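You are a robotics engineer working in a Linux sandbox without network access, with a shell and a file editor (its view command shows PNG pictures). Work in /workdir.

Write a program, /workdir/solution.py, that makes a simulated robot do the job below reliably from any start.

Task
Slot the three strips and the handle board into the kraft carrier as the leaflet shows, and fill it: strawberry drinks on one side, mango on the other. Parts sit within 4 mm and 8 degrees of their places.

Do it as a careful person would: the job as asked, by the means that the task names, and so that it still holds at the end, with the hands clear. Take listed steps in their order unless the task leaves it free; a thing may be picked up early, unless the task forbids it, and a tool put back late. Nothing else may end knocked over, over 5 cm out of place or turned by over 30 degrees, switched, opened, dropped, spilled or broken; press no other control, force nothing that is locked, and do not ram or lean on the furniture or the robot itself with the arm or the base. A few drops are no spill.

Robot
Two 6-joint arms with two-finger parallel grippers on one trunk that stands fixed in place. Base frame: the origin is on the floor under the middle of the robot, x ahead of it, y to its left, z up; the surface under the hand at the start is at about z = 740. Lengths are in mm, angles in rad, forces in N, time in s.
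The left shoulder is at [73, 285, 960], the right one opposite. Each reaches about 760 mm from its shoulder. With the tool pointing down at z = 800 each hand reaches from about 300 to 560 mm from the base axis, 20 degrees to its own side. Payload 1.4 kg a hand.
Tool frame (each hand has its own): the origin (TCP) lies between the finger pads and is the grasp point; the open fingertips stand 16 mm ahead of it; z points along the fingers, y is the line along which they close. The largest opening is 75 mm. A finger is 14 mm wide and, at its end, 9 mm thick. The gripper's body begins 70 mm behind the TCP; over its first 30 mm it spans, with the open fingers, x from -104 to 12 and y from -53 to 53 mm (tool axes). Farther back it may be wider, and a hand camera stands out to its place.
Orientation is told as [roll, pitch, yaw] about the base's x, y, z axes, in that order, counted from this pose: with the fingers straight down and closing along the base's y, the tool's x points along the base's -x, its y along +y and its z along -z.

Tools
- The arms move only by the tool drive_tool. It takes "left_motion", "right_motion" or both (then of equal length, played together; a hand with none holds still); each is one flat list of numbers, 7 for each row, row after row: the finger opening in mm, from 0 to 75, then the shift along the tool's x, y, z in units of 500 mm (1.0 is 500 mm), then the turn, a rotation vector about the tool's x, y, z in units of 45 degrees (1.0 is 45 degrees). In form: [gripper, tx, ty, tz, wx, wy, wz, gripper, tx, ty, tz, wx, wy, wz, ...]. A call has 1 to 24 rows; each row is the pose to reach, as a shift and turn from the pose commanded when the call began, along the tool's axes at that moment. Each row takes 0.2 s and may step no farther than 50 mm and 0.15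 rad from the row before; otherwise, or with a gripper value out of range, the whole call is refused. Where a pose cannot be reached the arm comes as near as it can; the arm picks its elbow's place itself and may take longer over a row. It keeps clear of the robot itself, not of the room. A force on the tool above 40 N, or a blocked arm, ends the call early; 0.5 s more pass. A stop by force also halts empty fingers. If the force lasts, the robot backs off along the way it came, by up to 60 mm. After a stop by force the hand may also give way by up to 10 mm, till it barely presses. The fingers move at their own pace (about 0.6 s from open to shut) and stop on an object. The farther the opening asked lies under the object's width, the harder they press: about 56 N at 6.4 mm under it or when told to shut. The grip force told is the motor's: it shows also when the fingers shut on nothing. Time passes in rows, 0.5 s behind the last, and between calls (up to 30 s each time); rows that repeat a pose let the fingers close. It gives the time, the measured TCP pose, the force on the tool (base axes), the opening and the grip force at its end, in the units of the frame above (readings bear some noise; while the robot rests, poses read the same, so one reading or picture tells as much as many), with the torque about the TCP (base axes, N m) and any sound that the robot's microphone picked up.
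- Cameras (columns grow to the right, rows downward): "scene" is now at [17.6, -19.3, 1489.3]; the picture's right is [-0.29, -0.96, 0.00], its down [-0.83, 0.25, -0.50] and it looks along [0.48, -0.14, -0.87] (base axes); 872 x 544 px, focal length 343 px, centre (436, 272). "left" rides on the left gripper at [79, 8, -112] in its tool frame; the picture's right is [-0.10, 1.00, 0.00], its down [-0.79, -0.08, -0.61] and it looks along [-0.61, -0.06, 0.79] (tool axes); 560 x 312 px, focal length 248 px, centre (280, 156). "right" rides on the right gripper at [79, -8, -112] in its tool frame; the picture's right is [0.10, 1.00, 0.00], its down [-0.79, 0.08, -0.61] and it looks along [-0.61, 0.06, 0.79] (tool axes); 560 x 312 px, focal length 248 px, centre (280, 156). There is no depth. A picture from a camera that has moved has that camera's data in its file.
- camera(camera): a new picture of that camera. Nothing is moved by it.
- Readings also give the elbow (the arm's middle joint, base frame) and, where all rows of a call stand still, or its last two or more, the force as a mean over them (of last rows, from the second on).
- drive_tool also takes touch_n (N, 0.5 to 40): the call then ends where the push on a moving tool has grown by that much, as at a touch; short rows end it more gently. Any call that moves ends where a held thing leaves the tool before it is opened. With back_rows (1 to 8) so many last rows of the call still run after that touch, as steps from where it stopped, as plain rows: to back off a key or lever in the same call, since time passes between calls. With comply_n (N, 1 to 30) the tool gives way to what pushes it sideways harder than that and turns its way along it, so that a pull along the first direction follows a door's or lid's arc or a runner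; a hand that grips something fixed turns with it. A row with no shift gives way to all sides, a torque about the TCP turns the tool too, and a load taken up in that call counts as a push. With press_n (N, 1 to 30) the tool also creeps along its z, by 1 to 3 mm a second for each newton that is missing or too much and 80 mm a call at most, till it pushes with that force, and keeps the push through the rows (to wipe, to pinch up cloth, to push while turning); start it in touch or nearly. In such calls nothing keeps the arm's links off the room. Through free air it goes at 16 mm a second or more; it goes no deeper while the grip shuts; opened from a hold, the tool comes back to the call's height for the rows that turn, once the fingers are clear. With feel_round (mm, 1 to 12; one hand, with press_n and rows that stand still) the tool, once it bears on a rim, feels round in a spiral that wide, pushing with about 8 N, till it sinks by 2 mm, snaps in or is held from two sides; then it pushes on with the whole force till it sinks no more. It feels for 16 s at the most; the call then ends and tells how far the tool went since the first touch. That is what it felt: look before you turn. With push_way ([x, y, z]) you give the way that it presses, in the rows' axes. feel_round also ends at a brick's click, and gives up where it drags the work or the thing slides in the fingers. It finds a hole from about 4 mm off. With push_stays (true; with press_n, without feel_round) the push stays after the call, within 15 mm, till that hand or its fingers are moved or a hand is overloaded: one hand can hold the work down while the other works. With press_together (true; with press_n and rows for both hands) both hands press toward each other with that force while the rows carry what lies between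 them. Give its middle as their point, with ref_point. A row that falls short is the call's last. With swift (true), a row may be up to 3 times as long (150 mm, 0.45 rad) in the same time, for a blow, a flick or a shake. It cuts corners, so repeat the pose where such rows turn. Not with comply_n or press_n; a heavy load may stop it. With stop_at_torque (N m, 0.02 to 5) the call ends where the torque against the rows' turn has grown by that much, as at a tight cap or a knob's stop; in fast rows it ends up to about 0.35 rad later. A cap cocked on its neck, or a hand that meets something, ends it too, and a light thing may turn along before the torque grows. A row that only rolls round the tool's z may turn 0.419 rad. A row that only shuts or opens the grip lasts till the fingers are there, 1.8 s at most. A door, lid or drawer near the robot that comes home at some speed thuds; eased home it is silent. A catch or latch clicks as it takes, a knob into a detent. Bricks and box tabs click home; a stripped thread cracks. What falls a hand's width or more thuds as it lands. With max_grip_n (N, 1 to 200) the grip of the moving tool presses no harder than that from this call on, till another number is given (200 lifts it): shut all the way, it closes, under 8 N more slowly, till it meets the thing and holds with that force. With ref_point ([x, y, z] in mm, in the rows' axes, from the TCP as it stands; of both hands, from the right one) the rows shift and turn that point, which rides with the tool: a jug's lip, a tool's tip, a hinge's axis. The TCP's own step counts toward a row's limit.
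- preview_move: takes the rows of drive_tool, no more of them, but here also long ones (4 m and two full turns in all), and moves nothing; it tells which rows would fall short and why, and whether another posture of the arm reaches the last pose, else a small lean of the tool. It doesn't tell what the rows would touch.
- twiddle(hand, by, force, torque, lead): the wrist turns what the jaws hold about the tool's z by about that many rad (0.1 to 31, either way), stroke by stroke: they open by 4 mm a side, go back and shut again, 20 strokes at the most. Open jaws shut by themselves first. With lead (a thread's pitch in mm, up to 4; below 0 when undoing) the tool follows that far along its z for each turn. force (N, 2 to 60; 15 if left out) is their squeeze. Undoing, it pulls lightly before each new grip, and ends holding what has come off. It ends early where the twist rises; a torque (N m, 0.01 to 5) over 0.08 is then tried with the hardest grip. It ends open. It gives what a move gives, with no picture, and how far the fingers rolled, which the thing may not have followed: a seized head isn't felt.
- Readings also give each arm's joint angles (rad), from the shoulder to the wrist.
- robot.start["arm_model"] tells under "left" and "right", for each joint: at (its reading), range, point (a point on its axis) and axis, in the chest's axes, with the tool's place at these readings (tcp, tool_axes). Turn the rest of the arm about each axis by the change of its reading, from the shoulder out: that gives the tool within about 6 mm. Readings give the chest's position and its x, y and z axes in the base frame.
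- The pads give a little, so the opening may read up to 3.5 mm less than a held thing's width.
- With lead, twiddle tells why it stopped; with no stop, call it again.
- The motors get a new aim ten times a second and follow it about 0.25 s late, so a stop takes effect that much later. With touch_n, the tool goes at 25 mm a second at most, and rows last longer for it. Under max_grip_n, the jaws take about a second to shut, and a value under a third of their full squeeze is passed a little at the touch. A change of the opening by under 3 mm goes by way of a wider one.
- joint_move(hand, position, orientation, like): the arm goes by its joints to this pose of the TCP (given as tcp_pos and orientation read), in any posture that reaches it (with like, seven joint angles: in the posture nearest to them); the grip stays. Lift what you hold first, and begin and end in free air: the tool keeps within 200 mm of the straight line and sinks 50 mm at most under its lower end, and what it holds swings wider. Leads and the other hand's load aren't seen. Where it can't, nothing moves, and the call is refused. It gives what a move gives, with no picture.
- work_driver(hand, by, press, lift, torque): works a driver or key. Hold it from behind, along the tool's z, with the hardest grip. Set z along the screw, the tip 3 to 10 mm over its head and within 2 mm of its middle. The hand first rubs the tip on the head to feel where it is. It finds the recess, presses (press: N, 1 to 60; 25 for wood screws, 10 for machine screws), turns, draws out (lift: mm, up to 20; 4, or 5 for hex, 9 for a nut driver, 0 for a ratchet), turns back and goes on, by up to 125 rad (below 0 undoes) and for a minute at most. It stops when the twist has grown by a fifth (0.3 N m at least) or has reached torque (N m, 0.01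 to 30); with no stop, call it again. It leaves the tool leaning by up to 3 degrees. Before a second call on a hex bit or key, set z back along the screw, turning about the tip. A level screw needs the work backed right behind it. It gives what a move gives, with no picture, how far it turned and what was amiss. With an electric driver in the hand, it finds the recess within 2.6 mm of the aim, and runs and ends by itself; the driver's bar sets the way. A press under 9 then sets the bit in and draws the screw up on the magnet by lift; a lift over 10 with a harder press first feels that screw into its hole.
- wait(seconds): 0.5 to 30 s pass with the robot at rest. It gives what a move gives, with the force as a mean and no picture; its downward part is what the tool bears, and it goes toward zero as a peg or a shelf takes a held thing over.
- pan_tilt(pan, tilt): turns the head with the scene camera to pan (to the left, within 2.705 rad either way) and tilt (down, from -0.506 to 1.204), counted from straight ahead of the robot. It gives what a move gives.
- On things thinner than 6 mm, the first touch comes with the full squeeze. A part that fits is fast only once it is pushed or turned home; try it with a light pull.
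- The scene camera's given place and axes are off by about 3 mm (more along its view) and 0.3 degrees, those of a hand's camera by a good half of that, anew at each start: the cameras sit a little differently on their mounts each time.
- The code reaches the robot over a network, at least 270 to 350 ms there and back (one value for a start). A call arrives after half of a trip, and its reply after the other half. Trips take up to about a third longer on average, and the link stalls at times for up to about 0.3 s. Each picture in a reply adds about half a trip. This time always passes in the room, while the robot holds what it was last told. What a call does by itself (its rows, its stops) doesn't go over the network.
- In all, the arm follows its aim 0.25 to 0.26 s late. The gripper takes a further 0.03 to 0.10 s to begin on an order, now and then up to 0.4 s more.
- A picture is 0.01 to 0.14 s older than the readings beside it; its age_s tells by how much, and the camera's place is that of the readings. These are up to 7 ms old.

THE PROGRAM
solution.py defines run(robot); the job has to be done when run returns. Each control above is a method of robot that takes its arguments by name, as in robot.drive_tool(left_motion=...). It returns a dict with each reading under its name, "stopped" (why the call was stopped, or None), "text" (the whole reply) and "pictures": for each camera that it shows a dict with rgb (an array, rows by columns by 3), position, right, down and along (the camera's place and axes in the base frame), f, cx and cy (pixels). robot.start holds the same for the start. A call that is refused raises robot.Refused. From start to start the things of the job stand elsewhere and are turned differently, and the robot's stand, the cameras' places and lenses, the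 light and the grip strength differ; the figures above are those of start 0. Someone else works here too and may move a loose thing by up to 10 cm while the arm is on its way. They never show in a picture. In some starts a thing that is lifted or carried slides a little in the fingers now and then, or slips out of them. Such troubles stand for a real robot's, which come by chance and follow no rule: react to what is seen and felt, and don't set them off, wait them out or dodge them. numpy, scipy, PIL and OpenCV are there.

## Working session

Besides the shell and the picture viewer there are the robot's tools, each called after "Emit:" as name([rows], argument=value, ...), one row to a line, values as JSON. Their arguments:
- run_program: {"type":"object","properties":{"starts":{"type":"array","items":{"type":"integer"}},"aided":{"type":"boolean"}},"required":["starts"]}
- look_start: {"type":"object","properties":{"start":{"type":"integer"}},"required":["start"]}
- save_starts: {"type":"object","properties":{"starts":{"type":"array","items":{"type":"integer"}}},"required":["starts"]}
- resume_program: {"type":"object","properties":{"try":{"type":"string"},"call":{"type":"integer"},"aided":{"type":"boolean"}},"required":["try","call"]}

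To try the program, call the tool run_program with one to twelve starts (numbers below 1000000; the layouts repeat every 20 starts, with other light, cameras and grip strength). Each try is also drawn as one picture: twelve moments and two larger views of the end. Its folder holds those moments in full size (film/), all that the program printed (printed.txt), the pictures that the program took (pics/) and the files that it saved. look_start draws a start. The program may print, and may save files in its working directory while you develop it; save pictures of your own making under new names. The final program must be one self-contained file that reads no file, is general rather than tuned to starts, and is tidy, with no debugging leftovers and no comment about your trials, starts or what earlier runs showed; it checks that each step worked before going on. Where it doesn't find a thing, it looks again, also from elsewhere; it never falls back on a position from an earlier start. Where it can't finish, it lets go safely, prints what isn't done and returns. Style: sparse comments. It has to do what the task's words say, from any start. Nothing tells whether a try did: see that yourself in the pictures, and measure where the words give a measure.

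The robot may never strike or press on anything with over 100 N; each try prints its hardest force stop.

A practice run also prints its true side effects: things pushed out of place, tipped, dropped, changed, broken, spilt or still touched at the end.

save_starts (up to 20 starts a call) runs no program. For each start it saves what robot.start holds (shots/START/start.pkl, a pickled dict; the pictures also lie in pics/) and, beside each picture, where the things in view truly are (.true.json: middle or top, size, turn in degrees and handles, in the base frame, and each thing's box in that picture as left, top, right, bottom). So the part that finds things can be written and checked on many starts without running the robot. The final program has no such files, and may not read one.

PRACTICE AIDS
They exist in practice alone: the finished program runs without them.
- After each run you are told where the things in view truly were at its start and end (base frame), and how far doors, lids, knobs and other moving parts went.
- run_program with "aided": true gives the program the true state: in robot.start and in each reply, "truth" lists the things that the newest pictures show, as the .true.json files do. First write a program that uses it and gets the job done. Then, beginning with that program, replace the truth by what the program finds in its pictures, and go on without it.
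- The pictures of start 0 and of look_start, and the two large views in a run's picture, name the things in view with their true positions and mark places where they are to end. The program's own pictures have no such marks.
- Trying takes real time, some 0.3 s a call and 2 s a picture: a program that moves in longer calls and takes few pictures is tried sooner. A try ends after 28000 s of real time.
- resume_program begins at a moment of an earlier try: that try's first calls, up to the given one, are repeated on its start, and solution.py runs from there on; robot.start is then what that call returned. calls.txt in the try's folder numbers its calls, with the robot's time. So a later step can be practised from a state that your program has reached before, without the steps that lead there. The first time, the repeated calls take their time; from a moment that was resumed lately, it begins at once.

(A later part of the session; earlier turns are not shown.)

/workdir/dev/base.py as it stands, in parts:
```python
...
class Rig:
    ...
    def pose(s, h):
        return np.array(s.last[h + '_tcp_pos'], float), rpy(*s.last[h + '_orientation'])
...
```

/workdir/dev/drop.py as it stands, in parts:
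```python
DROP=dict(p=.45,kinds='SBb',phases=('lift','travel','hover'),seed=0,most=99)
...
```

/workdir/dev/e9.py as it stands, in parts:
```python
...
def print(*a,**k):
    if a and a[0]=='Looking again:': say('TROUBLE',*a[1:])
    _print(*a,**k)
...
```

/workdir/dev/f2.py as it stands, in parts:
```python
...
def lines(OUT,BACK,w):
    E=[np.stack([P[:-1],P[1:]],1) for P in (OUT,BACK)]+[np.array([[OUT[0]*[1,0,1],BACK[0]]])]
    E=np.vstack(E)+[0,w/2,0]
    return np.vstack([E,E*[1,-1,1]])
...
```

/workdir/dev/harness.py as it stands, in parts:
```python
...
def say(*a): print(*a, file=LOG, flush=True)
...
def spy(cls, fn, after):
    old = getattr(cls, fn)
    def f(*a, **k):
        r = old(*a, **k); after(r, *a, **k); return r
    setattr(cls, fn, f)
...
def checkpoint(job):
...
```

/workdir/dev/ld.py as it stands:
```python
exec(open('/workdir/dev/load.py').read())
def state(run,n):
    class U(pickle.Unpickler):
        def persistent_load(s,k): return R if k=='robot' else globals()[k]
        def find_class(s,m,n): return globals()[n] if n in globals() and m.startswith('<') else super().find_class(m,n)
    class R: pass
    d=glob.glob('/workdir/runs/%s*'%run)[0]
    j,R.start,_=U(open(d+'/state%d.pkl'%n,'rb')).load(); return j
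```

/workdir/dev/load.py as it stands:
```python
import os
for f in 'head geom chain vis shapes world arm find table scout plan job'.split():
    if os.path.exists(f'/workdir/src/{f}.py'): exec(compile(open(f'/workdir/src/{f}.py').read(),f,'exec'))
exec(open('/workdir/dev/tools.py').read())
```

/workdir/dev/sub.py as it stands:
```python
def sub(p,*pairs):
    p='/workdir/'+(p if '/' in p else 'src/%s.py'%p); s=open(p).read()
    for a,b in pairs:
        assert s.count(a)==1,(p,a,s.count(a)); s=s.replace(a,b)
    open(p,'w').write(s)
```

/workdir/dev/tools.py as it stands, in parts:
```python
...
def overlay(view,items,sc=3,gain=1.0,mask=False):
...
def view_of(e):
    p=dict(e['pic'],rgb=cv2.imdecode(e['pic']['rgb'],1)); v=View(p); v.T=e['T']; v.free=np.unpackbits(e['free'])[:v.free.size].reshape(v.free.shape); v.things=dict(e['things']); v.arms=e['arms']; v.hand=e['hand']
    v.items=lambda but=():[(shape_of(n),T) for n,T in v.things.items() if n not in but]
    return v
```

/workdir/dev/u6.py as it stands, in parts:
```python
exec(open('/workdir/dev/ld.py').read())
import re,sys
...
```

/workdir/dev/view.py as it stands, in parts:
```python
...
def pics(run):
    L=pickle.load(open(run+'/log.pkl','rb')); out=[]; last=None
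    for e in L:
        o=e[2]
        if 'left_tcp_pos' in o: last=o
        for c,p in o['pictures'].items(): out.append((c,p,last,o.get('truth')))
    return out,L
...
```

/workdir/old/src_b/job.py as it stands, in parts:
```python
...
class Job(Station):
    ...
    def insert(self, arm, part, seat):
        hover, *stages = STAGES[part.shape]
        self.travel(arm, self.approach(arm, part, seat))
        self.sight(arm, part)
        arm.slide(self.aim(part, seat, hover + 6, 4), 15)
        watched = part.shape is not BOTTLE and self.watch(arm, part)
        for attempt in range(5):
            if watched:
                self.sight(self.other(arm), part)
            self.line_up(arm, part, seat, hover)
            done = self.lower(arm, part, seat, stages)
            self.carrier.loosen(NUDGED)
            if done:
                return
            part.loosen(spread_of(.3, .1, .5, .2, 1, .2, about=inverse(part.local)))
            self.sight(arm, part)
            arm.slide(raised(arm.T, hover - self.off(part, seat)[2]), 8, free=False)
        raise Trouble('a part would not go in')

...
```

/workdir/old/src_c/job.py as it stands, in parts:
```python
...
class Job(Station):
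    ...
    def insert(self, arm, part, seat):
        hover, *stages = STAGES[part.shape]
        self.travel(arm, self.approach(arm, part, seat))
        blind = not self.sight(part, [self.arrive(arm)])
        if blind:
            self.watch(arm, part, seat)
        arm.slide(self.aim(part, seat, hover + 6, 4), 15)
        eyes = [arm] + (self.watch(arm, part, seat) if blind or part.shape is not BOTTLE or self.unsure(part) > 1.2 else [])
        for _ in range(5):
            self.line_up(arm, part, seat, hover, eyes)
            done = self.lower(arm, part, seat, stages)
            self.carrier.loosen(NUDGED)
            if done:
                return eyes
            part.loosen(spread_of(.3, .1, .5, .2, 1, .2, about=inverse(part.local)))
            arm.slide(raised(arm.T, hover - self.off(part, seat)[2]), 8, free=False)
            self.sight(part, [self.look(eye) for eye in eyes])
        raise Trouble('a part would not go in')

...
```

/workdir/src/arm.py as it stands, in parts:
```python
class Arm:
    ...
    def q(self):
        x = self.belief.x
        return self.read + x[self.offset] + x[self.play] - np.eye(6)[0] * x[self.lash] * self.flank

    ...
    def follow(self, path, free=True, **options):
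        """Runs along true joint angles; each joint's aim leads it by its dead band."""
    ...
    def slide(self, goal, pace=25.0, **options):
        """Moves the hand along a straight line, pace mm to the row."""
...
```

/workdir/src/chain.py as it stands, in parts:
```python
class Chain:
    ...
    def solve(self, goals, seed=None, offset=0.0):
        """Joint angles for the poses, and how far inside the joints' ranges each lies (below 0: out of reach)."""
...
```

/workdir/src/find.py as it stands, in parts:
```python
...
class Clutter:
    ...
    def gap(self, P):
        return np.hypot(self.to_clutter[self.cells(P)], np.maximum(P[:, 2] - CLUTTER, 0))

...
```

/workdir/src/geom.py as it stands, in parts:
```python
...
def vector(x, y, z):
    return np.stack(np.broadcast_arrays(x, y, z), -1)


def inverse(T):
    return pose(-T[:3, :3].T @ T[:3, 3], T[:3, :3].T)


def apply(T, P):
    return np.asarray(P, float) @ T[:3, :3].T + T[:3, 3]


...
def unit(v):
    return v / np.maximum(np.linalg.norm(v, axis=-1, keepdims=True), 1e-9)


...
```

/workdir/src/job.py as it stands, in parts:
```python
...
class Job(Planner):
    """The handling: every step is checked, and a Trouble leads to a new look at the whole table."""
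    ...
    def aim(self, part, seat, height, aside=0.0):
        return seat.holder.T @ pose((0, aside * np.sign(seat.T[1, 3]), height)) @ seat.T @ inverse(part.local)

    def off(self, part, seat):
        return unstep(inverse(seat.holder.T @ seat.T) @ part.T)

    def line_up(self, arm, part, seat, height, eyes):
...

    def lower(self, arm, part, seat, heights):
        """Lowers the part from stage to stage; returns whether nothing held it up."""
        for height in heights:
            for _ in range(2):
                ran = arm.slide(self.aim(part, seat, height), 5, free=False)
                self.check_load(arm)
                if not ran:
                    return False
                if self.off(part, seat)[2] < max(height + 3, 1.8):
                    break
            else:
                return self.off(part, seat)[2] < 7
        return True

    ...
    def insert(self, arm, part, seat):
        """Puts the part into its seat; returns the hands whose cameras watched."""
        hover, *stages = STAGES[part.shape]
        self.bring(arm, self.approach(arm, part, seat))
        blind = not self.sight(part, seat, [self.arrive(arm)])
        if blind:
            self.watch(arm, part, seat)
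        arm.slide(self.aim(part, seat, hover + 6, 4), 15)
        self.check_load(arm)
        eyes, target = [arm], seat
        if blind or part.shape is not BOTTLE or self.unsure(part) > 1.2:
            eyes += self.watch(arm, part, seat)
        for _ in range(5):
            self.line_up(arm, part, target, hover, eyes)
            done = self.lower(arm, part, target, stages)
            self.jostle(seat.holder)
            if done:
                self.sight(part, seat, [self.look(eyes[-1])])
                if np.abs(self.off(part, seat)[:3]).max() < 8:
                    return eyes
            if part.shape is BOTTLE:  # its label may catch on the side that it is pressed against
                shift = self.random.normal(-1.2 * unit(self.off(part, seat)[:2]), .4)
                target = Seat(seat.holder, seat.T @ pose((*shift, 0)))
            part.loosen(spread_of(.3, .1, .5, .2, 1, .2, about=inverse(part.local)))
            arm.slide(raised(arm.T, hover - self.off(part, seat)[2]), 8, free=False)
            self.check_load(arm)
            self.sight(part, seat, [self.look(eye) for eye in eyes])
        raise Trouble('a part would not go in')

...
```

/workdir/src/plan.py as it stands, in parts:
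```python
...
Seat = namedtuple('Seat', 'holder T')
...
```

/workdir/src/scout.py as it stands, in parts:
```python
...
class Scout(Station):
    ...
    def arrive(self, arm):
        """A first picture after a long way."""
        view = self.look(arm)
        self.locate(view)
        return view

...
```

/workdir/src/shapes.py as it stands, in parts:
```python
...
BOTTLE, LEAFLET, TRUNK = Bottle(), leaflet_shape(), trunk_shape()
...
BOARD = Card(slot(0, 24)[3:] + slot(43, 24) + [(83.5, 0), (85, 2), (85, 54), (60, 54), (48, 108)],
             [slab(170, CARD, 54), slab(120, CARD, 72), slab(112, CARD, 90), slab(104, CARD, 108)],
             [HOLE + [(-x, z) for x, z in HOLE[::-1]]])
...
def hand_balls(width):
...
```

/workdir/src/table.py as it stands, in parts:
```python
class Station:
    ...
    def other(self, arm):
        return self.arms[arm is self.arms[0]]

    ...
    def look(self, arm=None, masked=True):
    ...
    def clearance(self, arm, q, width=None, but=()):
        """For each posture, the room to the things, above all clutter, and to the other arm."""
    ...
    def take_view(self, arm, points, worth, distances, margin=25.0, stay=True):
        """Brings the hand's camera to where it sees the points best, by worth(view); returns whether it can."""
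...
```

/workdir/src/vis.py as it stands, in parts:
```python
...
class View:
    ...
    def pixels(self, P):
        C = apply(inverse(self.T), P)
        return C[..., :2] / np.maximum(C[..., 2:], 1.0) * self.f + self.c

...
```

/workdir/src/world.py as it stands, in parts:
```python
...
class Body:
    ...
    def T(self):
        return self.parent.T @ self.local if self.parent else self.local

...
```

```bash
cd /workdir && awk '/==== INSERT s1/{f=1} f{print} /PICK m1/{if(f)exit}' runs/055_start234/trace.txt | cut -c1-150 | grep -v "^     [sm][0-9] \|strip\|board\|rack\|stand" | head -120
```

```text
==== INSERT s1 right
==== LOW 14
 look 77 right call 266
     locate ok 0.75/630 [0.03 0.07 0.11 | -0.1 0.0 -0.0]
     carrier ok 0.71/283 0.71/284 [-0.41 -0.16 0.16 | -0.1 0.2 -0.1]
  slide right [276.  -82.  899.4] err [ 0.7  1.  -1.9] 0.3° F [-0.8, 0.5, -1.6] w 23.4
   unsure 0.64
  slide right [280.  -82.  893.4] err [-0.8 -0.4 -0.2] 0.3° F [-0.4, -0.9, -1.0] w 23.4
 look 78 right call 269
     carrier ok 0.72/386 0.72/386 [-0.44 -0.11 0.36 | -0.0 0.2 0.1]
   off [0.01 -1.31 58.66 | -0.3 0.1 0.1]
  slide right [279.8 -82.  882.4] err [-1.4 -0.3 -1.6] 0.3° F [0.4, -0.1, -0.3] w 23.4
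   off [-1.32 -0.98 46.38 | -0.3 -0.0 -0.1]
  slide right [279.8 -82.  872.4] err [-0.7 -1.   0.9] 0.3° F [-0.2, 0.7, -0.2] w 23.4
   off [-0.08 -1.13 38.85 | -0.0 -0.2 -0.1]
  slide right [279.7 -82.  854.4] err [-1.1 -0.9  6.4] 0.2° F [-0.2, 0.3, 4.0] w 23.4
   off [-0.82 -0.98 26.37 | 0.0 -0.1 -0.2]
  slide right [279.7 -82.  854.4] err [-1.  -0.8  6.3] 0.2° F [-0.5, 0.6, 4.9] w 23.4
   off [-0.74 -0.95 26.27 | 0.0 -0.1 -0.2]
   off [-0.74 -0.95 26.27 | 0.0 -0.1 -0.2]
   off [-0.74 -0.95 26.27 | 0.0 -0.1 -0.2]
   off [-0.74 -0.95 26.27 | 0.0 -0.1 -0.2]
  slide right [278.7 -82.8 893.4] err [-0.9 -0.9 -0.2] 0.2° F [-0.2, 0.0, -1.6] w 23.4
 look 79 right call 275
     carrier ok 0.70/384 0.71/382 [-0.22 0.35 0.34 | 0.1 0.1 -0.0]
  slide right [279.8 -81.6 893.1] err [-0.8 -1.5 -0.3] 0.5° F [-1.8, -1.3, -0.4] w 23.4
  slide right [279.8 -81.6 893.1] err [-1.   0.1  0.4] 0.5° F [-0.5, -0.5, -0.4] w 23.4
 look 80 right call 278
     carrier ok 0.72/388 0.73/392 [-0.38 0.01 -0.01 | -0.0 0.1 0.0]
   off [-0.15 -0.62 59.78 | 0.1 -0.0 0.4]
  slide right [279.7 -81.5 882. ] err [-0.7  0.   1.7] 0.3° F [0.5, 0.2, -0.4] w 23.4
   off [-0.58 0.25 49.73 | 0.2 -0.0 0.1]
  slide right [279.6 -81.5 872. ] err [-1.4 -0.7 -0.2] 0.4° F [-1.4, -0.3, -0.4] w 23.4
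   off [-1.72 -1.48 37.77 | -0.3 0.3 0.0]
  slide right [279.6 -81.5 854. ] err [-0.5 -0.1  6.9] 0.1° F [0.6, -0.4, 3.7] w 23.4
   off [-0.59 -0.24 26.93 | -0.0 0.0 -0.0]
  slide right [279.6 -81.5 854. ] err [-1.   0.2  6.9] 0.2° F [0.5, 0.4, 3.0] w 23.4
   off [-1.10 0.03 26.93 | 0.0 0.1 0.2]
   off [-1.10 0.03 26.93 | 0.0 0.1 0.2]
   off [-0.90 0.79 26.93 | 0.0 0.1 0.2]
   off [-0.90 0.79 26.93 | 0.0 0.1 0.2]
  slide right [278.6 -81.3 893. ] err [0.5 0.3 0.6] 0.1° F [-0.1, -0.1, -1.0] w 23.4
 look 81 right call 284
     carrier ok 0.70/389 0.70/389 [-0.21 0.23 0.48 | 0.1 0.1 0.1]
  slide right [278.7 -83.5 893. ] err [1.  1.8 1. ] 0.2° F [2.6, 1.2, -1.5] w 23.4
  slide right [278.7 -83.5 893. ] err [-0.1  0.7  0.6] 0.1° F [1.7, 1.5, -1.0] w 23.4
 look 82 right call 287
     carrier ok 0.73/381 0.73/381 [0.05 0.21 -0.00 | 0.0 0.0 -0.0]
   off [-0.62 0.92 59.58 | 0.0 0.1 0.1]
  slide right [278.8 -83.7 881.9] err [-0.6 -0.1  0.5] 0.3° F [0.1, -0.2, 0.1] w 23.4
   off [-0.97 -0.50 48.54 | -0.2 0.2 0.1]
  slide right [278.8 -83.7 871.9] err [-0.6 -1.  -0. ] 0.3° F [-1.6, -0.2, 0.2] w 23.4
   off [-0.66 -1.19 37.96 | -0.1 0.1 -0.3]
  slide right [278.7 -83.7 853.9] err [-0.4  0.   6.1] 0.2° F [0.6, 0.6, 5.0] w 23.4
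   off [-0.45 0.24 26.06 | 0.2 0.0 -0.1]
  slide right [278.7 -83.7 853.9] err [-0.9 -0.   6. ] 0.2° F [-0.1, 0.8, 5.4] w 23.4
   off [-1.07 0.10 25.97 | 0.2 0.1 -0.1]
   off [-1.07 0.10 25.97 | 0.2 0.1 -0.1]
   off [-1.23 -0.77 25.97 | 0.2 0.1 -0.1]
   off [-1.23 -0.77 25.97 | 0.2 0.1 -0.1]
  slide right [277.8 -83.7 892.9] err [-1.2 -0.9 -0.9] 0.4° F [-0.8, -0.2, -1.7] w 23.4
 look 83 right call 293
     carrier ok 0.70/385 0.70/385 [-0.11 0.41 0.02 | 0.0 0.1 0.1]
  slide right [279.9 -82.2 892.9] err [-0.5 -0.4  0.1] 0.2° F [-1.8, -1.2, -1.4] w 23.4
 look 84 right call 295
     carrier ok 0.72/393 0.72/393 [0.04 0.05 -0.17 | -0.0 0.0 0.0]
   off [-0.45 -0.27 59.51 | 0.1 0.1 -0.2]
  slide right [279.9 -82.2 881.7] err [-1.  -0.7 -0.5] 0.3° F [0.7, 0.1, -0.9] w 23.4
   off [-1.22 -0.91 47.52 | -0.0 0.2 -0.2]
  slide right [279.9 -82.2 871.7] err [-2.  -1.2 -0.4] 0.2° F [0.2, 0.6, -0.3] w 23.4
   off [-2.01 -1.64 37.56 | -0.1 0.2 0.0]
  slide right [279.8 -82.2 853.7] err [-1.8 -1.1  6.8] 0.2° F [1.4, 1.0, 4.3] w 23.4
   off [-1.42 -1.11 26.83 | 0.2 -0.1 0.1]
  slide right [279.8 -82.2 853.7] err [-2.  -1.1  7.2] 0.3° F [-1.0, -1.8, 3.2] w 23.4
   off [-2.20 -1.65 27.22 | -0.2 0.2 0.0]
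   off [-2.20 -1.65 27.22 | -0.2 0.2 0.0]
   off [-1.20 -1.04 27.22 | -0.2 0.2 0.0]
   off [-1.20 -1.04 27.22 | -0.2 0.2 0.0]
  slide right [277.8 -83.2 892.7] err [-0.6 -0.8 -0.3] 0.3° F [-0.1, 0.0, -2.1] w 23.4
 look 85 right call 301
     carrier ok 0.71/380 0.71/380 [-0.13 0.30 0.18 | 0.0 0.1 0.1]
  slide right [279.5 -81.3 892.8] err [-0.6 -1.1 -1.5] 0.1° F [-0.8, -1.3, -0.7] w 23.4
  slide right [279.5 -81.3 892.8] err [-0.9 -0.8 -1. ] 0.3° F [-1.7, -0.6, -1.6] w 23.4
  slide right [279.5 -81.3 892.8] err [ 0.2 -0.2  0.9] 0.2° F [-1.1, -2.1, -0.9] w 23.4
 look 86 right call 305
     carrier ok 0.73/395 0.73/395 [0.09 0.26 -0.17 | 0.0 0.0 0.0]
   off [0.19 0.03 60.11 | -0.1 0.0 -0.1]
  slide right [279.6 -81.5 881.8] err [-0.7  0.   0.7] 0.3° F [0.0, -0.9, 0.3] w 23.4
   off [-1.02 -0.32 48.73 | -0.2 0.2 0.2]
  slide right [279.5 -81.5 871.8] err [-0.3  0.   0.6] 0.4° F [0.3, -0.2, 0.4] w 23.4
   off [-0.52 -0.26 38.62 | -0.1 0.1 -0.3]
  slide right [279.5 -81.5 853.8] err [-0.9 -0.2  6.7] 0.4° F [0.4, -0.7, 3.2] w 23.4
   off [-1.43 -0.55 26.68 | -0.1 0.3 -0.1]
  slide right [279.5 -81.5 853.8] err [-1.2 -0.5  6.5] 0.4° F [0.6, 1.0, 5.1] w 23.4
   off [-1.64 -0.83 26.49 | -0.1 0.3 -0.1]
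   off [-1.64 -0.83 26.49 | -0.1 0.3 -0.1]
   off [-0.82 0.54 26.49 | -0.1 0.3 -0.1]
   off [-0.82 0.54 26.49 | -0.1 0.3 -0.1]
  slide right [278.3 -82.  892.8] err [ 0.1 -0.9  0.7] 0.3° F [-0.1, 0.7, -1.3] w 23.4
 look 87 right call 311
     carrier ok 0.69/386 0.71/381 [-0.20 0.44 0.33 | 0.1 0.1 0.0]
TROUBLE a part would not go in
CHECKPOINT 311 cpu 239
  jaws left 34.0 -> 33.9
  jaws right 0.0 -> 23.4
  slide right [278.7 -83.2 963.3] err [1.2 0.1 1.8] 0.1° F [0.0, -1.0, -2.2] w 23.4
 travel right [ 334.5 -164.2  966.7] yaw -16 tilt -13 miss 1.0
 look 88 scene call 316
     carrier ok 0.73/321 [-1.03 1.32 -0.02 | 0.0 0.0 0.2]
CHECKPOINT 316 cpu 247
==== INSERT s1 right
 travel right [258.6 -81.3 914.8] yaw 149 tilt -13 miss 2.0
 look 89 right call 319
     locate ok 0.64/576 [-0.16 -0.06 0.42 | -0.0 0.1 -0.0]
     carrier ok 0.67/483 0.69/482 [0.12 -0.06 0.73 | -0.0 0.1 0.0]
  slide right [274.8 -81.6 914.6] err [-1.5 -2.1 -0.1] 0.6° F [-1.1, -1.0, -0.9] w 23.4
   unsure 0.60
  slide right [278.8 -81.6 908.6] err [ 0.3 -0.3  0.3] 0.2° F [-0.2, 0.5, -0.1] w 23.4
 look 90 right call 322
     carrier ok 0.75/445 0.75/445 [0.04 -0.12 -0.02 | 0.0 0.0 0.0]
```

```bash
cd /workdir && cat > dev/u7.py <<'E'
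import re,glob,sys
for d in sorted(sum((glob.glob('/workdir/runs/%s*'%a) for a in sys.argv[1:]),[])):
    L=open(d+'/trace.txt').read().split('\n'); out=[]; cur=None; run=0
    for i,l in enumerate(L):
        m=re.match(r'==== INSERT (\w+)',l)
        if m: cur=m[1]
        if l.startswith('   off') and L[i+1].startswith('   off') and not L[i-1].startswith('   off') and L[i+2].startswith('   off'):
            out.append('%s:%.0f'%(cur,float(l.split()[3])))
    print(d[-12:],' '.join(out))
E
python dev/u7.py 039 040 041 042 053 055
```

```text
/039_start41 
/039_start42 strip2:45 strip2:46
/039_start43 
/039_start44 strip2:46 s3:41
/039_start45 
/039_start46 
/040_start47 strip0:45 strip0:44 strip0:45
/040_start48 strip0:45
/040_start49 strip2:44 strip2:16 strip2:35
/040_start50 
/040_start51 
/040_start52 strip1:44
/041_start53 s0:54 m3:52
/041_start54 strip0:45 strip0:45 strip0:45 strip2:45 s2:27 s2:28 s2:27 s2:28 s2:28
/041_start55 
/041_start56 m2:52
/041_start57 board:23 m3:42
/041_start58 strip1:44
/041_start59 strip0:44
/041_start60 
/042_start59 
/042_start79 
053_start120 strip2:45
053_start121 strip0:45
053_start122 
053_start123 
053_start124 
053_start125 strip0:45
053_start126 strip0:45
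053_start127 strip1:44
053_start128 m2:46 m2:42 m3:51 m3:23
053_start129 
055_start222 
055_start224 strip0:46 strip1:44 strip2:15
055_start231 
055_start234 s1:26 s1:27 s1:26 s1:27 s1:26
```

```bash
cd /workdir && ls runs/055_start234/state* | tr '\n' ' '; cat > /tmp/ed.py <<'E'
import sys; sys.path.insert(0,'/workdir/dev')
from sub import sub
sub('job',('''            for _ in range(2):
                ran = arm.slide(self.aim(part, seat, height), 5, free=False)
''','''            for attempt in range(3 if part.shape is BOTTLE and height < 30 else 2):
                if attempt == 2:
                    self.wriggle(arm, part, seat)
                ran = arm.slide(self.aim(part, seat, height), 5, free=False)
'''),
('''    def lower(self, arm''','''    def wriggle(self, arm, drink, seat):
        """Leads a drink round its cell with a light push, as its label may have caught on a rim."""
        angles, below = np.linspace(0, 2.5 * np.pi, 11), self.aim(drink, seat, self.off(drink, seat)[2] - 4)
        poses = pose(vector(3 * np.cos(angles), 3 * np.sin(angles), 0)) @ below
        arm.follow(arm.chain.solve(poses, arm.q)[0], free=False)

    def lower(self, arm'''),
('''            if part.shape is BOTTLE:  # its label may catch on the side that it is pressed against
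                shift = self.random.normal(-1.2 * unit(self.off(part, seat)[:2]), .4)
                target = Seat(seat.holder, seat.T @ pose((*shift, 0)))
''',''),
("        eyes, target = [arm], seat\n","        eyes = [arm]\n"),
("self.line_up(arm, part, target, hover, eyes)","self.line_up(arm, part, seat, hover, eyes)"),
("self.lower(arm, part, target, stages)","self.lower(arm, part, seat, stages)"))
E
python /tmp/ed.py; grep -n "CHECKPOINT\|==== " runs/055_start234/trace.txt | sed -n 30,48p; cat dev/e8.py | head -20
```

```text
runs/055_start234/state0.pkl runs/055_start234/state103.pkl runs/055_start234/state12.pkl runs/055_start234/state126.pkl runs/055_start234/state135.pkl runs/055_start234/state159.pkl runs/055_start234/state172.pkl runs/055_start234/state194.pkl runs/055_start234/state20.pkl runs/055_start234/state205.pkl runs/055_start234/state220.pkl runs/055_start234/state230.pkl runs/055_start234/state253.pkl runs/055_start234/state263.pkl runs/055_start234/state311.pkl runs/055_start234/state316.pkl runs/055_start234/state333.pkl runs/055_start234/state342.pkl runs/055_start234/state357.pkl runs/055_start234/state365.pkl runs/055_start234/state380.pkl runs/055_start234/state388.pkl runs/055_start234/state403.pkl runs/055_start234/state414.pkl runs/055_start234/state431.pkl runs/055_start234/state436.pkl runs/055_start234/state44.pkl runs/055_start234/state52.pkl runs/055_start234/state74.pkl runs/055_start234/state87.pkl runs/055_start234/state93.pkl 554:==== LOW 12
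600:CHECKPOINT 220 cpu 181
601:==== PICK s2 left span 24.8 at [ 0.2  1.  89. ] z [-0. -0. -1.] y [ 1.  -0.2  0. ]
618:CHECKPOINT 230 cpu 184
619:==== INSERT s2 left
620:==== LOW 15
681:CHECKPOINT 253 cpu 195
682:==== PICK s1 right span 24.8 at [ 1.2  0.2 90.5] z [-0.2 -0.  -1. ] y [-0.2  1.  -0. ]
708:CHECKPOINT 263 cpu 203
709:==== INSERT s1 right
710:==== LOW 14
866:CHECKPOINT 311 cpu 239
878:CHECKPOINT 316 cpu 247
879:==== INSERT s1 right
935:CHECKPOINT 333 cpu 267
936:==== PICK m1 right span 24.8 at [-3.  -0.8 90. ] z [ 0.2  0.1 -1. ] y [-0.3  1.  -0. ]
953:CHECKPOINT 342 cpu 275
954:==== INSERT m1 right
955:==== LOW 13
def run(robot):
    job=Job(Spy(robot)); job.survey(); arm=job.arms[0]; out=[]
    for T in (hand_pose((243,-200,930),np.radians(-72),np.radians(42)),hand_pose((292,14,930),np.radians(-90),np.radians(10))):
        job.travel(arm,T); a0=arm.aim.copy()
        for j in (1,2,3):
            rec=[]
            for d in list(range(4,41,4))+list(range(36,-41,-4))+list(range(-36,1,4)):
                a=a0+np.eye(6)[j]*d*1e-3; arm.send(a[None]); o=arm.robot.last
                rec.append((d,arm.read-a0,np.array(o['left_joint angles'])[arm.chain.used]-a0))
            out.append((j,rec))
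    pickle.dump(out,open('steps.pkl','wb'))
    job.travel(arm,hand_pose((300,0,950),-.2,.7)); 
    def pv(Ts):
        back=inverse(arm.chain.forward(arm.aim)); rows=[[30,*unstep(back@T)/np.repeat([500,np.pi/4],3)] for T in Ts]
        return robot.preview_move(left_motion=np.ravel(rows).tolist())['text']
    for x in (240,270,300,315,330):
        say(x,pv([hand_pose((x,0,z),0,.7) for z in range(950,790,-7)])[:330])
    for y in (0,100,200):
        say('y',y,pv([hand_pose((x,y,960),0,.7) for x in range(330,100,-10)])[:330])
    for z in (810,850,):
```

```bash
cd /workdir && cat > dev/cfg.py <<'E'
DROP.update(p=0); MOST=2; STOP=8; GO=1; RESUME='/workdir/runs/055_start234/state263.pkl'
spy(Planner,'plan_low_way',lambda r,j,a,g: say('==== LOW',None if r is None else len(r)))
spy(Job,'wriggle',lambda r,j,a,d,s: say('==== WRIGGLE',a.T[:3,3]))
E
dev/mk
```

```text
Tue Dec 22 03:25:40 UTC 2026
```

Emit:
resume_program(try="055_start234", call=263, aided=true)

```text
start 234: the program ran to its end; ended at 864 s after 111 calls; force stops 0; side effects: none; picture: runs/056_start234/film.png
truly, at the start (base frame, mm): kraft drinks carrier middle [309.0, -100.0, 765.0], turned -90.0 degrees; cross strip middle [270.0, 85.0, 771.0], turned -90.0 degrees; cross strip middle [315.0, 85.0, 771.0], turned -90.0 degrees; cross strip middle [360.0, 85.0, 771.0], turned -90.0 degrees; handle board middle [437.0, 30.0, 798.0], turned -90.0 degrees; strawberry drink middle [266.0, -263.0, 782.0], turned -106.0 degrees; strawberry drink middle [419.0, -103.0, 782.0], turned 84.0 degrees; strawberry drink middle [254.0, -382.0, 782.0], turned 43.0 degrees; strawberry drink middle [394.0, -10.0, 782.0], turned 89.0 degrees; mango drink middle [403.0, -205.0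, 782.0], turned 37.0 degrees; mango drink middle [333.0, -320.0, 782.0], turned -17.0 degrees; mango drink middle [408.0, -356.0, 782.0], turned 122.0 degrees; mango drink middle [418.0, -280.0, 782.0], turned 11.0 degrees; double-sided tape roll middle [295.0, -475.0, 752.0], turned -90.0 degrees; narrow hub middle [415.0, -500.0, 793.0], turned -90.0 degrees; leaflet middle [576.0, -131.0, 873.0], turned -91.0 degrees
truly, at the end (base frame, mm): kraft drinks carrier middle [310.0, -99.0, 765.0], turned -90.0 degrees; cross strip middle [310.0, -56.0, 771.0], turned 0.0 degrees; cross strip middle [310.0, -99.0, 771.0], turned 0.0 degrees; cross strip middle [310.0, -142.0, 771.0], turned 0.0 degrees; handle board middle [309.0, -99.0, 798.0], turned -90.0 degrees; strawberry drink middle [288.0, -77.0, 786.0], turned 35.0 degrees; strawberry drink middle [287.0, -164.0, 786.0], turned 95.0 degrees; strawberry drink middle [287.0, -36.0, 786.0], turned -152.0 degrees; strawberry drink middle [288.0, -120.0, 786.0], turned 24.0 degrees; mango drink middle [403.0, -205.0, 782.0], turned 37.0 degrees; mango drink middle [333.0, -320.0, 782.0], turned -17.0 degrees; mango drink middle [408.0, -356.0, 782.0], turned 122.0 degrees; mango drink middle [418.0, -280.0, 782.0], turned 11.0 degrees; double-sided tape roll middle [295.0, -475.0, 752.0], turned -90.0 degrees; narrow hub middle [415.0, -500.0, 793.0], turned -90.0 degrees; leaflet middle [576.0, -131.0, 873.0], turned -91.0 degrees
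Looking again: a part would not go in
seated 8 cpu 83
```

```bash
cd /workdir && cat runs/056*/trace.txt | cut -c1-150 | grep -v "^     [sm][0-9] \|strip\|board\|rack\|stand" | head -70
```

```text
CHECKPOINT 263 cpu 3
==== INSERT s1 right
==== LOW 14
 look 0 right call 266
     locate ok 0.56/633 [0.08 0.08 0.04 | -0.1 0.0 -0.0]
     carrier ok 0.54/277 0.55/276 [1.60 2.45 0.33 | 0.2 -0.1 -0.7]
  slide right [277.  -81.7 900.6] err [ 1.  -0.2 -0.1] 0.2° F [-1.5, 0.2, -0.8] w 23.1
   unsure 0.72
  slide right [281.  -81.8 894.6] err [ 0.  -0.1 -0.7] 0.3° F [0.2, 0.2, 0.0] w 23.1
 look 1 right call 269
     carrier ok 0.55/392 0.58/390 [0.17 -0.35 -0.17 | -0.0 0.1 0.1]
   off [0.66 -0.37 58.48 | -0.3 -0.0 -0.1]
  slide right [280.7 -81.8 883.5] err [0.5 0.  1.1] 0.2° F [-0.6, -0.2, -0.5] w 23.1
   off [0.43 -0.25 49.11 | -0.2 0.0 0.0]
  slide right [280.7 -81.8 873.5] err [-0.8 -0.9  0.2] 0.5° F [0.3, -0.1, -0.5] w 23.1
   off [-1.04 -1.64 38.24 | -0.4 0.3 -0.1]
  slide right [280.6 -81.8 855.5] err [-0.2 -0.9  6.8] 0.2° F [0.7, 0.2, 3.6] w 23.1
   off [-0.16 -1.04 26.76 | -0.1 0.1 -0.1]
  slide right [280.6 -81.8 855.5] err [-1.  -0.2  6.8] 0.3° F [0.4, -1.4, 4.8] w 23.1
   off [-1.47 -0.51 26.78 | -0.1 0.3 0.0]
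   off [-1.47 -0.51 26.78 | -0.1 0.3 0.0]
==== WRIGGLE [280.4 -81.2 863.5]
  slide right [280.6 -81.8 855.5] err [-0.6 -0.2  7.1] 0.5° F [-1.3, 0.5, 1.9] w 23.1
   off [-1.21 -0.60 27.09 | -0.2 0.4 -0.2]
   off [-1.21 -0.60 27.09 | -0.2 0.4 -0.2]
   off [-1.21 -0.60 27.09 | -0.2 0.4 -0.2]
  slide right [280.  -82.  894.5] err [-0.5 -0.9  0.1] 0.2° F [0.0, -0.8, -1.6] w 23.1
 look 2 right call 277
     carrier ok 0.55/391 0.58/386 [-0.28 0.03 0.82 | 0.1 0.2 -0.2]
  slide right [280.1 -82.2 894.6] err [ 1.1 -0.5  0.7] 0.3° F [-0.1, -0.5, -0.4] w 23.1
  slide right [280.1 -82.2 894.6] err [ 0.4 -0.6 -0.1] 0.2° F [2.6, 0.9, -0.8] w 23.1
 look 3 right call 280
     carrier ok 0.59/398 0.60/398 [-0.12 -0.11 0.19 | -0.0 0.1 0.1]
   off [1.22 -1.04 58.38 | -0.1 -0.2 -0.1]
  slide right [280.1 -82.2 883.7] err [-0.1 -0.5 -0.8] 0.3° F [0.5, -0.3, 0.0] w 23.1
   off [0.23 -0.69 47.21 | -0.1 -0.2 0.1]
  slide right [280.  -82.2 873.7] err [-0.2 -1.   0.4] 0.2° F [0.0, -0.6, -0.3] w 23.1
   off [0.10 -1.26 38.36 | -0.1 -0.0 -0.0]
  slide right [279.9 -82.2 855.7] err [-0.3 -0.4  5.6] 0.3° F [-1.0, -0.5, 2.8] w 23.1
   off [-0.35 -0.89 25.62 | -0.3 0.1 0.1]
  slide right [279.9 -82.2 855.7] err [-0.2 -0.8  5.7] 0.2° F [0.4, -0.2, 3.0] w 23.1
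   off [-0.23 -1.09 25.72 | -0.2 0.1 -0.0]
   off [-0.23 -1.09 25.72 | -0.2 0.1 -0.0]
==== WRIGGLE [279.2 -81.6 862.5]
  slide right [279.9 -82.2 855.7] err [-0.4 -0.4  5.5] 0.5° F [0.8, 1.1, 4.5] w 23.1
   off [-0.85 -0.92 25.51 | -0.3 0.3 0.1]
   off [-0.85 -0.92 25.51 | -0.3 0.3 0.1]
   off [-0.85 -0.92 25.51 | -0.3 0.3 0.1]
  slide right [279.6 -82.6 894.7] err [ 0.8 -0.5 -1.3] 0.3° F [-0.2, -0.9, -1.2] w 23.1
 look 4 right call 288
     carrier ok 0.58/397 0.58/398 [0.04 0.70 -0.18 | 0.1 0.1 -0.4]
  slide right [279.7 -82.7 894.7] err [0.9 0.  0.4] 0.2° F [1.7, 1.8, -0.7] w 23.1
 look 5 right call 290
     carrier ok 0.58/401 0.59/406 [-0.14 0.30 -0.01 | 0.1 0.1 -0.0]
   off [1.29 0.03 59.16 | -0.1 -0.1 0.0]
  slide right [279.5 -82.7 883.8] err [-0.4 -0.3  0.4] 0.3° F [0.8, 0.1, -0.5] w 23.1
   off [-0.59 -0.70 48.39 | -0.2 0.2 0.0]
  slide right [279.5 -82.7 873.8] err [-0.1 -0.  -0.4] 0.1° F [0.0, 0.2, 0.2] w 23.1
   off [-0.19 -0.20 37.59 | -0.1 0.1 0.1]
  slide right [279.4 -82.7 855.8] err [-0.4  0.1  5.2] 0.2° F [1.4, 1.0, 3.3] w 23.1
   off [-0.69 -0.13 25.23 | -0.1 0.2 0.1]
  slide right [279.4 -82.7 855.8] err [-0.3 -0.   5.1] 0.1° F [1.3, -0.8, 5.3] w 23.1
   off [-0.38 -0.28 25.13 | -0.1 0.0 0.0]
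   off [-0.38 -0.28 25.13 | -0.1 0.0 0.0]
==== WRIGGLE [278.6 -81.8 862.6]
  slide right [279.4 -82.7 855.8] err [-0.1  0.4  5.3] 0.3° F [1.4, 0.8, 5.3] w 23.1
   off [-0.49 0.15 25.28 | -0.1 0.2 -0.0]
   off [-0.49 0.15 25.28 | -0.1 0.2 -0.0]
   off [-0.49 0.15 25.28 | -0.1 0.2 -0.0]
  slide right [279.3 -82.3 894.8] err [-0.4 -0.5 -0.8] 0.5° F [-0.6, -0.7, -2.6] w 23.1
```

```bash
cd /workdir && sed -n 879,935p runs/055_start234/trace.txt | cut -c1-150 | grep -v "^     [sm][0-9] \|strip\|board\|rack\|stand"; grep -v "^     [sm][0-9] \|strip\|board\|rack\|stand" runs/056*/trace.txt | cut -c1-150 | tail -42 | grep -v "carrier ok"; cat > dev/cfg.py <<'E'
DROP.update(p=0); MOST=1; STOP=8; GO=1; RESUME='/workdir/runs/055_start234/state263.pkl'
def peek(j,a,d,s):
    j.look(a); o=j.other(a); say('CLEAR',j.clearance(a,a.q[None],but=[d]), a.robot.last['text'][:300])
    pts=np.vstack([apply(d.T,d.shape.lines[::5,0]),apply(a.T,[(0,0,-40)])])
    for k in range(3):
        if j.take_view(o,pts,lambda v: -abs(v.T[2,3]-900)/50+j.random.normal(),(150,330),stay=False): j.arrive(o)
    checkpoint(j); raise Enough
Job.wriggle=peek
E
dev/mk
```

```text
==== INSERT s1 right
 travel right [258.6 -81.3 914.8] yaw 149 tilt -13 miss 2.0
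 look 89 right call 319
     locate ok 0.64/576 [-0.16 -0.06 0.42 | -0.0 0.1 -0.0]
     carrier ok 0.67/483 0.69/482 [0.12 -0.06 0.73 | -0.0 0.1 0.0]
  slide right [274.8 -81.6 914.6] err [-1.5 -2.1 -0.1] 0.6° F [-1.1, -1.0, -0.9] w 23.4
   unsure 0.60
  slide right [278.8 -81.6 908.6] err [ 0.3 -0.3  0.3] 0.2° F [-0.2, 0.5, -0.1] w 23.4
 look 90 right call 322
     carrier ok 0.75/445 0.75/445 [0.04 -0.12 -0.02 | 0.0 0.0 0.0]
   off [-1.86 0.51 59.23 | -0.0 0.1 -0.2]
  slide right [278.6 -81.6 908.7] err [ 0.4  0.6 -0.8] 0.3° F [0.8, -1.0, -1.3] w 23.4
 look 91 right call 324
     carrier ok 0.76/453 0.76/453 [0.00 -0.12 0.07 | 0.0 0.0 0.0]
   off [-0.89 0.29 57.85 | -0.0 0.0 -0.4]
  slide right [278.5 -81.5 897.9] err [-0.5  0.7 -0.5] 0.1° F [0.8, -0.1, 1.0] w 23.4
   off [1.00 -0.23 47.50 | -0.0 -0.1 -0.0]
  slide right [278.4 -81.5 887.9] err [-0.3 -0.1  0.5] 0.3° F [0.2, -0.8, 0.2] w 23.4
   off [0.19 0.52 38.49 | 0.2 -0.0 0.2]
  slide right [278.3 -81.5 869.9] err [-0.3 -0.2  0.3] 0.1° F [-0.4, 0.4, 0.0] w 23.4
   off [0.13 0.27 20.29 | -0.0 -0.0 0.0]
  slide right [278.2 -81.5 848.9] err [1.  0.3 0.5] 0.3° F [-0.9, 0.2, 0.0] w 23.4
   off [-0.47 -1.16 -0.53 | -0.2 -0.1 -0.2]
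 look 92 right call 329
     carrier ok 0.71/507 0.71/507 [0.02 -0.07 0.04 | -0.0 0.0 -0.0]
   off [-1.69 -0.18 -0.72 | -0.2 0.0 -0.2]
  slide right [279.  -82.1 849.3] err [ 0.2  0.6 -0.2] 0.1° F [-0.1, -0.1, -0.2] w 23.4
  jaws right 34.0 -> 34.2
  slide right [279.1 -82.  908.6] err [0.8 0.6 1.6] 0.7° F [0.1, 0.6, -1.1] w 34.2
 look 93 right call 333
     carrier ok 0.68/525 0.68/522 [0.06 -0.12 0.42 | -0.1 0.1 0.1]
CHECKPOINT 333 cpu 267
  slide left [387.6 -14.3 829.1] err [-0.3 -0.7  0. ] 0.2° F [-1.9, 1.9, -0.6] w 41.9
  jaws left 0 -> 22.9
  slide left [387.9 -15.6 851.7] err [ 0.5  0.4 -2. ] 0.1° F [-1.0, -0.1, -2.1] w 22.9
 look 18 left call 354
CHECKPOINT 354 cpu 67
==== INSERT s2 left
==== LOW 16
 look 19 left call 357
     locate ok 0.59/442 [0.50 0.19 0.52 | -0.1 -0.0 0.1]
  slide left [ 275.4 -124.7  898.4] err [-1.   0.9 -0.8] 0.5° F [-1.4, 2.2, -1.2] w 22.9
   unsure 0.53
  slide left [ 279.4 -124.8  892.3] err [-0.   1.1 -2. ] 0.1° F [0.1, -1.3, -0.1] w 22.9
 look 20 left call 360
   off [-1.24 1.75 56.60 | -0.0 0.0 0.1]
  slide left [ 279.2 -124.6  892.3] err [ 1.1 -1.3  2.8] 0.1° F [-0.2, 3.9, -1.5] w 22.9
  slide left [ 279.2 -124.6  892.3] err [-1.7 -0.4 -1.4] 0.2° F [0.6, -0.5, -1.3] w 22.9
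  slide left [ 279.2 -124.6  892.3] err [ 0.3 -0.3  3.2] 0.5° F [-0.2, -1.8, -1.1] w 22.9
  slide left [ 279.2 -124.6  892.3] err [0.3 0.1 2.5] 0.4° F [-1.2, 0.6, -0.3] w 22.9
 look 21 left call 365
   off [0.78 -0.43 61.45 | -0.1 -0.3 0.1]
  slide left [ 279.2 -124.4  881.3] err [ 0.2 -0.1  0.7] 0.2° F [0.0, 0.0, -0.3] w 22.9
   off [0.39 0.12 48.69 | 0.0 -0.2 0.2]
  slide left [ 279.1 -124.4  871.3] err [ 0.1  0.9 -0.7] 0.2° F [-1.3, 1.2, 0.3] w 22.9
   off [-0.62 0.31 37.26 | -0.1 -0.1 0.1]
  slide left [ 279.1 -124.4  853.3] err [-0.9 -0.   1.4] 0.2° F [0.1, -0.2, -1.1] w 22.9
   off [-0.24 -0.95 21.43 | -0.1 -0.1 -0.1]
  slide left [ 279.  -124.3  832.3] err [0.3 1.  2.7] 0.2° F [-1.5, 0.3, 1.3] w 22.9
   off [-0.57 0.74 1.73 | 0.0 -0.2 -0.0]
 look 22 left call 370
   off [-0.79 0.64 1.64 | -0.0 -0.2 -0.0]
  slide left [ 279.1 -123.3  835. ] err [0.3 0.2 0.4] 0.1° F [-0.5, -0.2, 1.8] w 22.9
  jaws left 34.0 -> 33.6
  slide left [ 279.8 -123.5  895.3] err [ 0.6 -0.1  3.9] 0.6° F [0.1, 0.4, -1.4] w 33.6
 look 23 left call 374
CHECKPOINT 374 cpu 83
left offset [18.6  5.2  0.4  0.6  7.3 -0.7] lash 1.8 friction [12.8 10.2  8.5 11.6  7.  10.4]
right offset [ -7.1   8.4  -0.7  40.7  23.2 -19.2] lash 2.2 friction [10.  10.6  9.9 11.   9.1  7. ]
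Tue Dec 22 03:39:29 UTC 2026
```

Emit:
resume_program(try="055_start234", call=263, aided=true)

```text
start 234: the program ran to its end; ended at 651 s after 17 calls; force stops 0; side effects: drinks handle is still touched; drinks strawberry1 is still touched; picture: runs/057_start234/film.png
truly, at the start (base frame, mm): kraft drinks carrier middle [309.0, -100.0, 765.0], turned -90.0 degrees; cross strip middle [270.0, 85.0, 771.0], turned -90.0 degrees; cross strip middle [315.0, 85.0, 771.0], turned -90.0 degrees; cross strip middle [360.0, 85.0, 771.0], turned -90.0 degrees; handle board middle [437.0, 30.0, 798.0], turned -90.0 degrees; strawberry drink middle [266.0, -263.0, 782.0], turned -106.0 degrees; strawberry drink middle [419.0, -103.0, 782.0], turned 84.0 degrees; strawberry drink middle [254.0, -382.0, 782.0], turned 43.0 degrees; strawberry drink middle [394.0, -10.0, 782.0], turned 89.0 degrees; mango drink middle [403.0, -205.0, 782.0], turned 37.0 degrees; mango drink middle [333.0, -320.0, 782.0], turned -17.0 degrees; mango drink middle [408.0, -356.0, 782.0], turned 122.0 degrees; mango drink middle [418.0, -280.0, 782.0], turned 11.0 degrees; double-sided tape roll middle [295.0, -475.0, 752.0], turned -90.0 degrees; narrow hub middle [415.0, -500.0, 793.0], turned -90.0 degrees; leaflet middle [576.0, -131.0, 873.0], turned -91.0 degrees
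truly, at the end (base frame, mm): kraft drinks carrier middle [311.0, -99.0, 765.0], turned -90.0 degrees; cross strip middle [311.0, -56.0, 771.0], turned 0.0 degrees; cross strip middle [311.0, -99.0, 771.0], turned 0.0 degrees; cross strip middle [311.0, -142.0, 771.0], turned 0.0 degrees; handle board middle [311.0, -99.0, 798.0], turned -90.0 degrees; strawberry drink middle [288.0, -79.0, 811.0], turned -116.0 degrees; strawberry drink middle [288.0, -164.0, 786.0], turned 94.0 degrees; strawberry drink middle [288.0, -36.0, 786.0], turned -152.0 degrees; strawberry drink middle [394.0, -10.0, 782.0], turned 89.0 degrees; mango drink middle [403.0, -205.0, 782.0], turned 37.0 degrees; mango drink middle [333.0, -320.0, 782.0], turned -17.0 degrees; mango drink middle [408.0, -356.0, 782.0], turned 122.0 degrees; mango drink middle [418.0, -280.0, 782.0], turned 11.0 degrees; leaflet middle [576.0, -131.0, 873.0], turned -91.0 degrees; double-sided tape roll middle [295.0, -475.0, 752.0], turned -90.0 degrees; narrow hub middle [415.0, -500.0, 793.0], turned -90.0 degrees
seated 7 cpu 13
```

```bash
cd /workdir && grep -A2 CLEAR runs/057*/trace.txt; python - <<'E'
exec(open('/workdir/dev/ld.py').read())
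P=pics(57); ims=[]
for e in P[2:]:
    v=view_of(e); im=overlay(v,[],2)
    if e['hand']=='left':
        T,w=e['arms'][1]; B=hand_balls(w)
        for u in v.pixels(apply(T,B[B[:,3]==0,:3])): cv2.circle(im,tuple(np.int32(u*2+.5)),1,(0,255,0),-1)
    ims.append(im)
while len(ims)<4: ims.append(ims[0]*0)
cv2.imwrite('tmp/a.png',np.vstack([np.hstack(ims[:2]),np.hstack(ims[2:4])])[...,:])
import re
n=max(int(re.findall(r'state(\d+)',f)[0]) for f in glob.glob('runs/057*/state*.pkl')); j=state('057',n); a=j.arms[1]
B=hand_balls(a.width); Q=apply(inverse(j.board.T)@a.T,B[:,:3]); g=gap(BOARD,np.eye(4),Q)-B[:,3]; k=np.argsort(g)[:6]; print(np.c_[g[k],Q[k],B[k]]); print(j.board.local, inverse(j.board.T)@a.T)
E
```

```text
CLEAR [[  1.2   1.2 110.5]] taken
 look 3 left call 276
     locate ok 0.55/304 [-0.11 0.08 0.24 | -0.1 -0.0 -0.0]
[[  1.05 -36.6    1.98 108.76 -25.    16.26   2.2    0.  ]
 [  1.09 -32.04   1.95 108.83 -25.    11.7    2.2    0.  ]
 [  1.35  -8.64   1.84 109.22 -25.   -11.7    2.2    0.  ]
 [  1.41  -4.08   1.82 109.29 -25.   -16.26   2.2    0.  ]
 [  2.39 -36.45  -3.64 106.85 -20.    16.12   5.4    0.  ]
 [  2.42 -32.03  -3.67 106.92 -20.    11.7    5.4    0.  ]]
[[ 1.    0.   -0.    0.25]
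 [-0.    1.    0.    0.11]
 [ 0.   -0.    1.    4.87]
 [ 0.    0.    0.    1.  ]] [[ -0.01  -1.     0.01 -20.58]
 [ -0.97   0.    -0.24 -21.85]
 [  0.24  -0.02  -0.97 117.14]
 [  0.     0.     0.     1.  ]]
```

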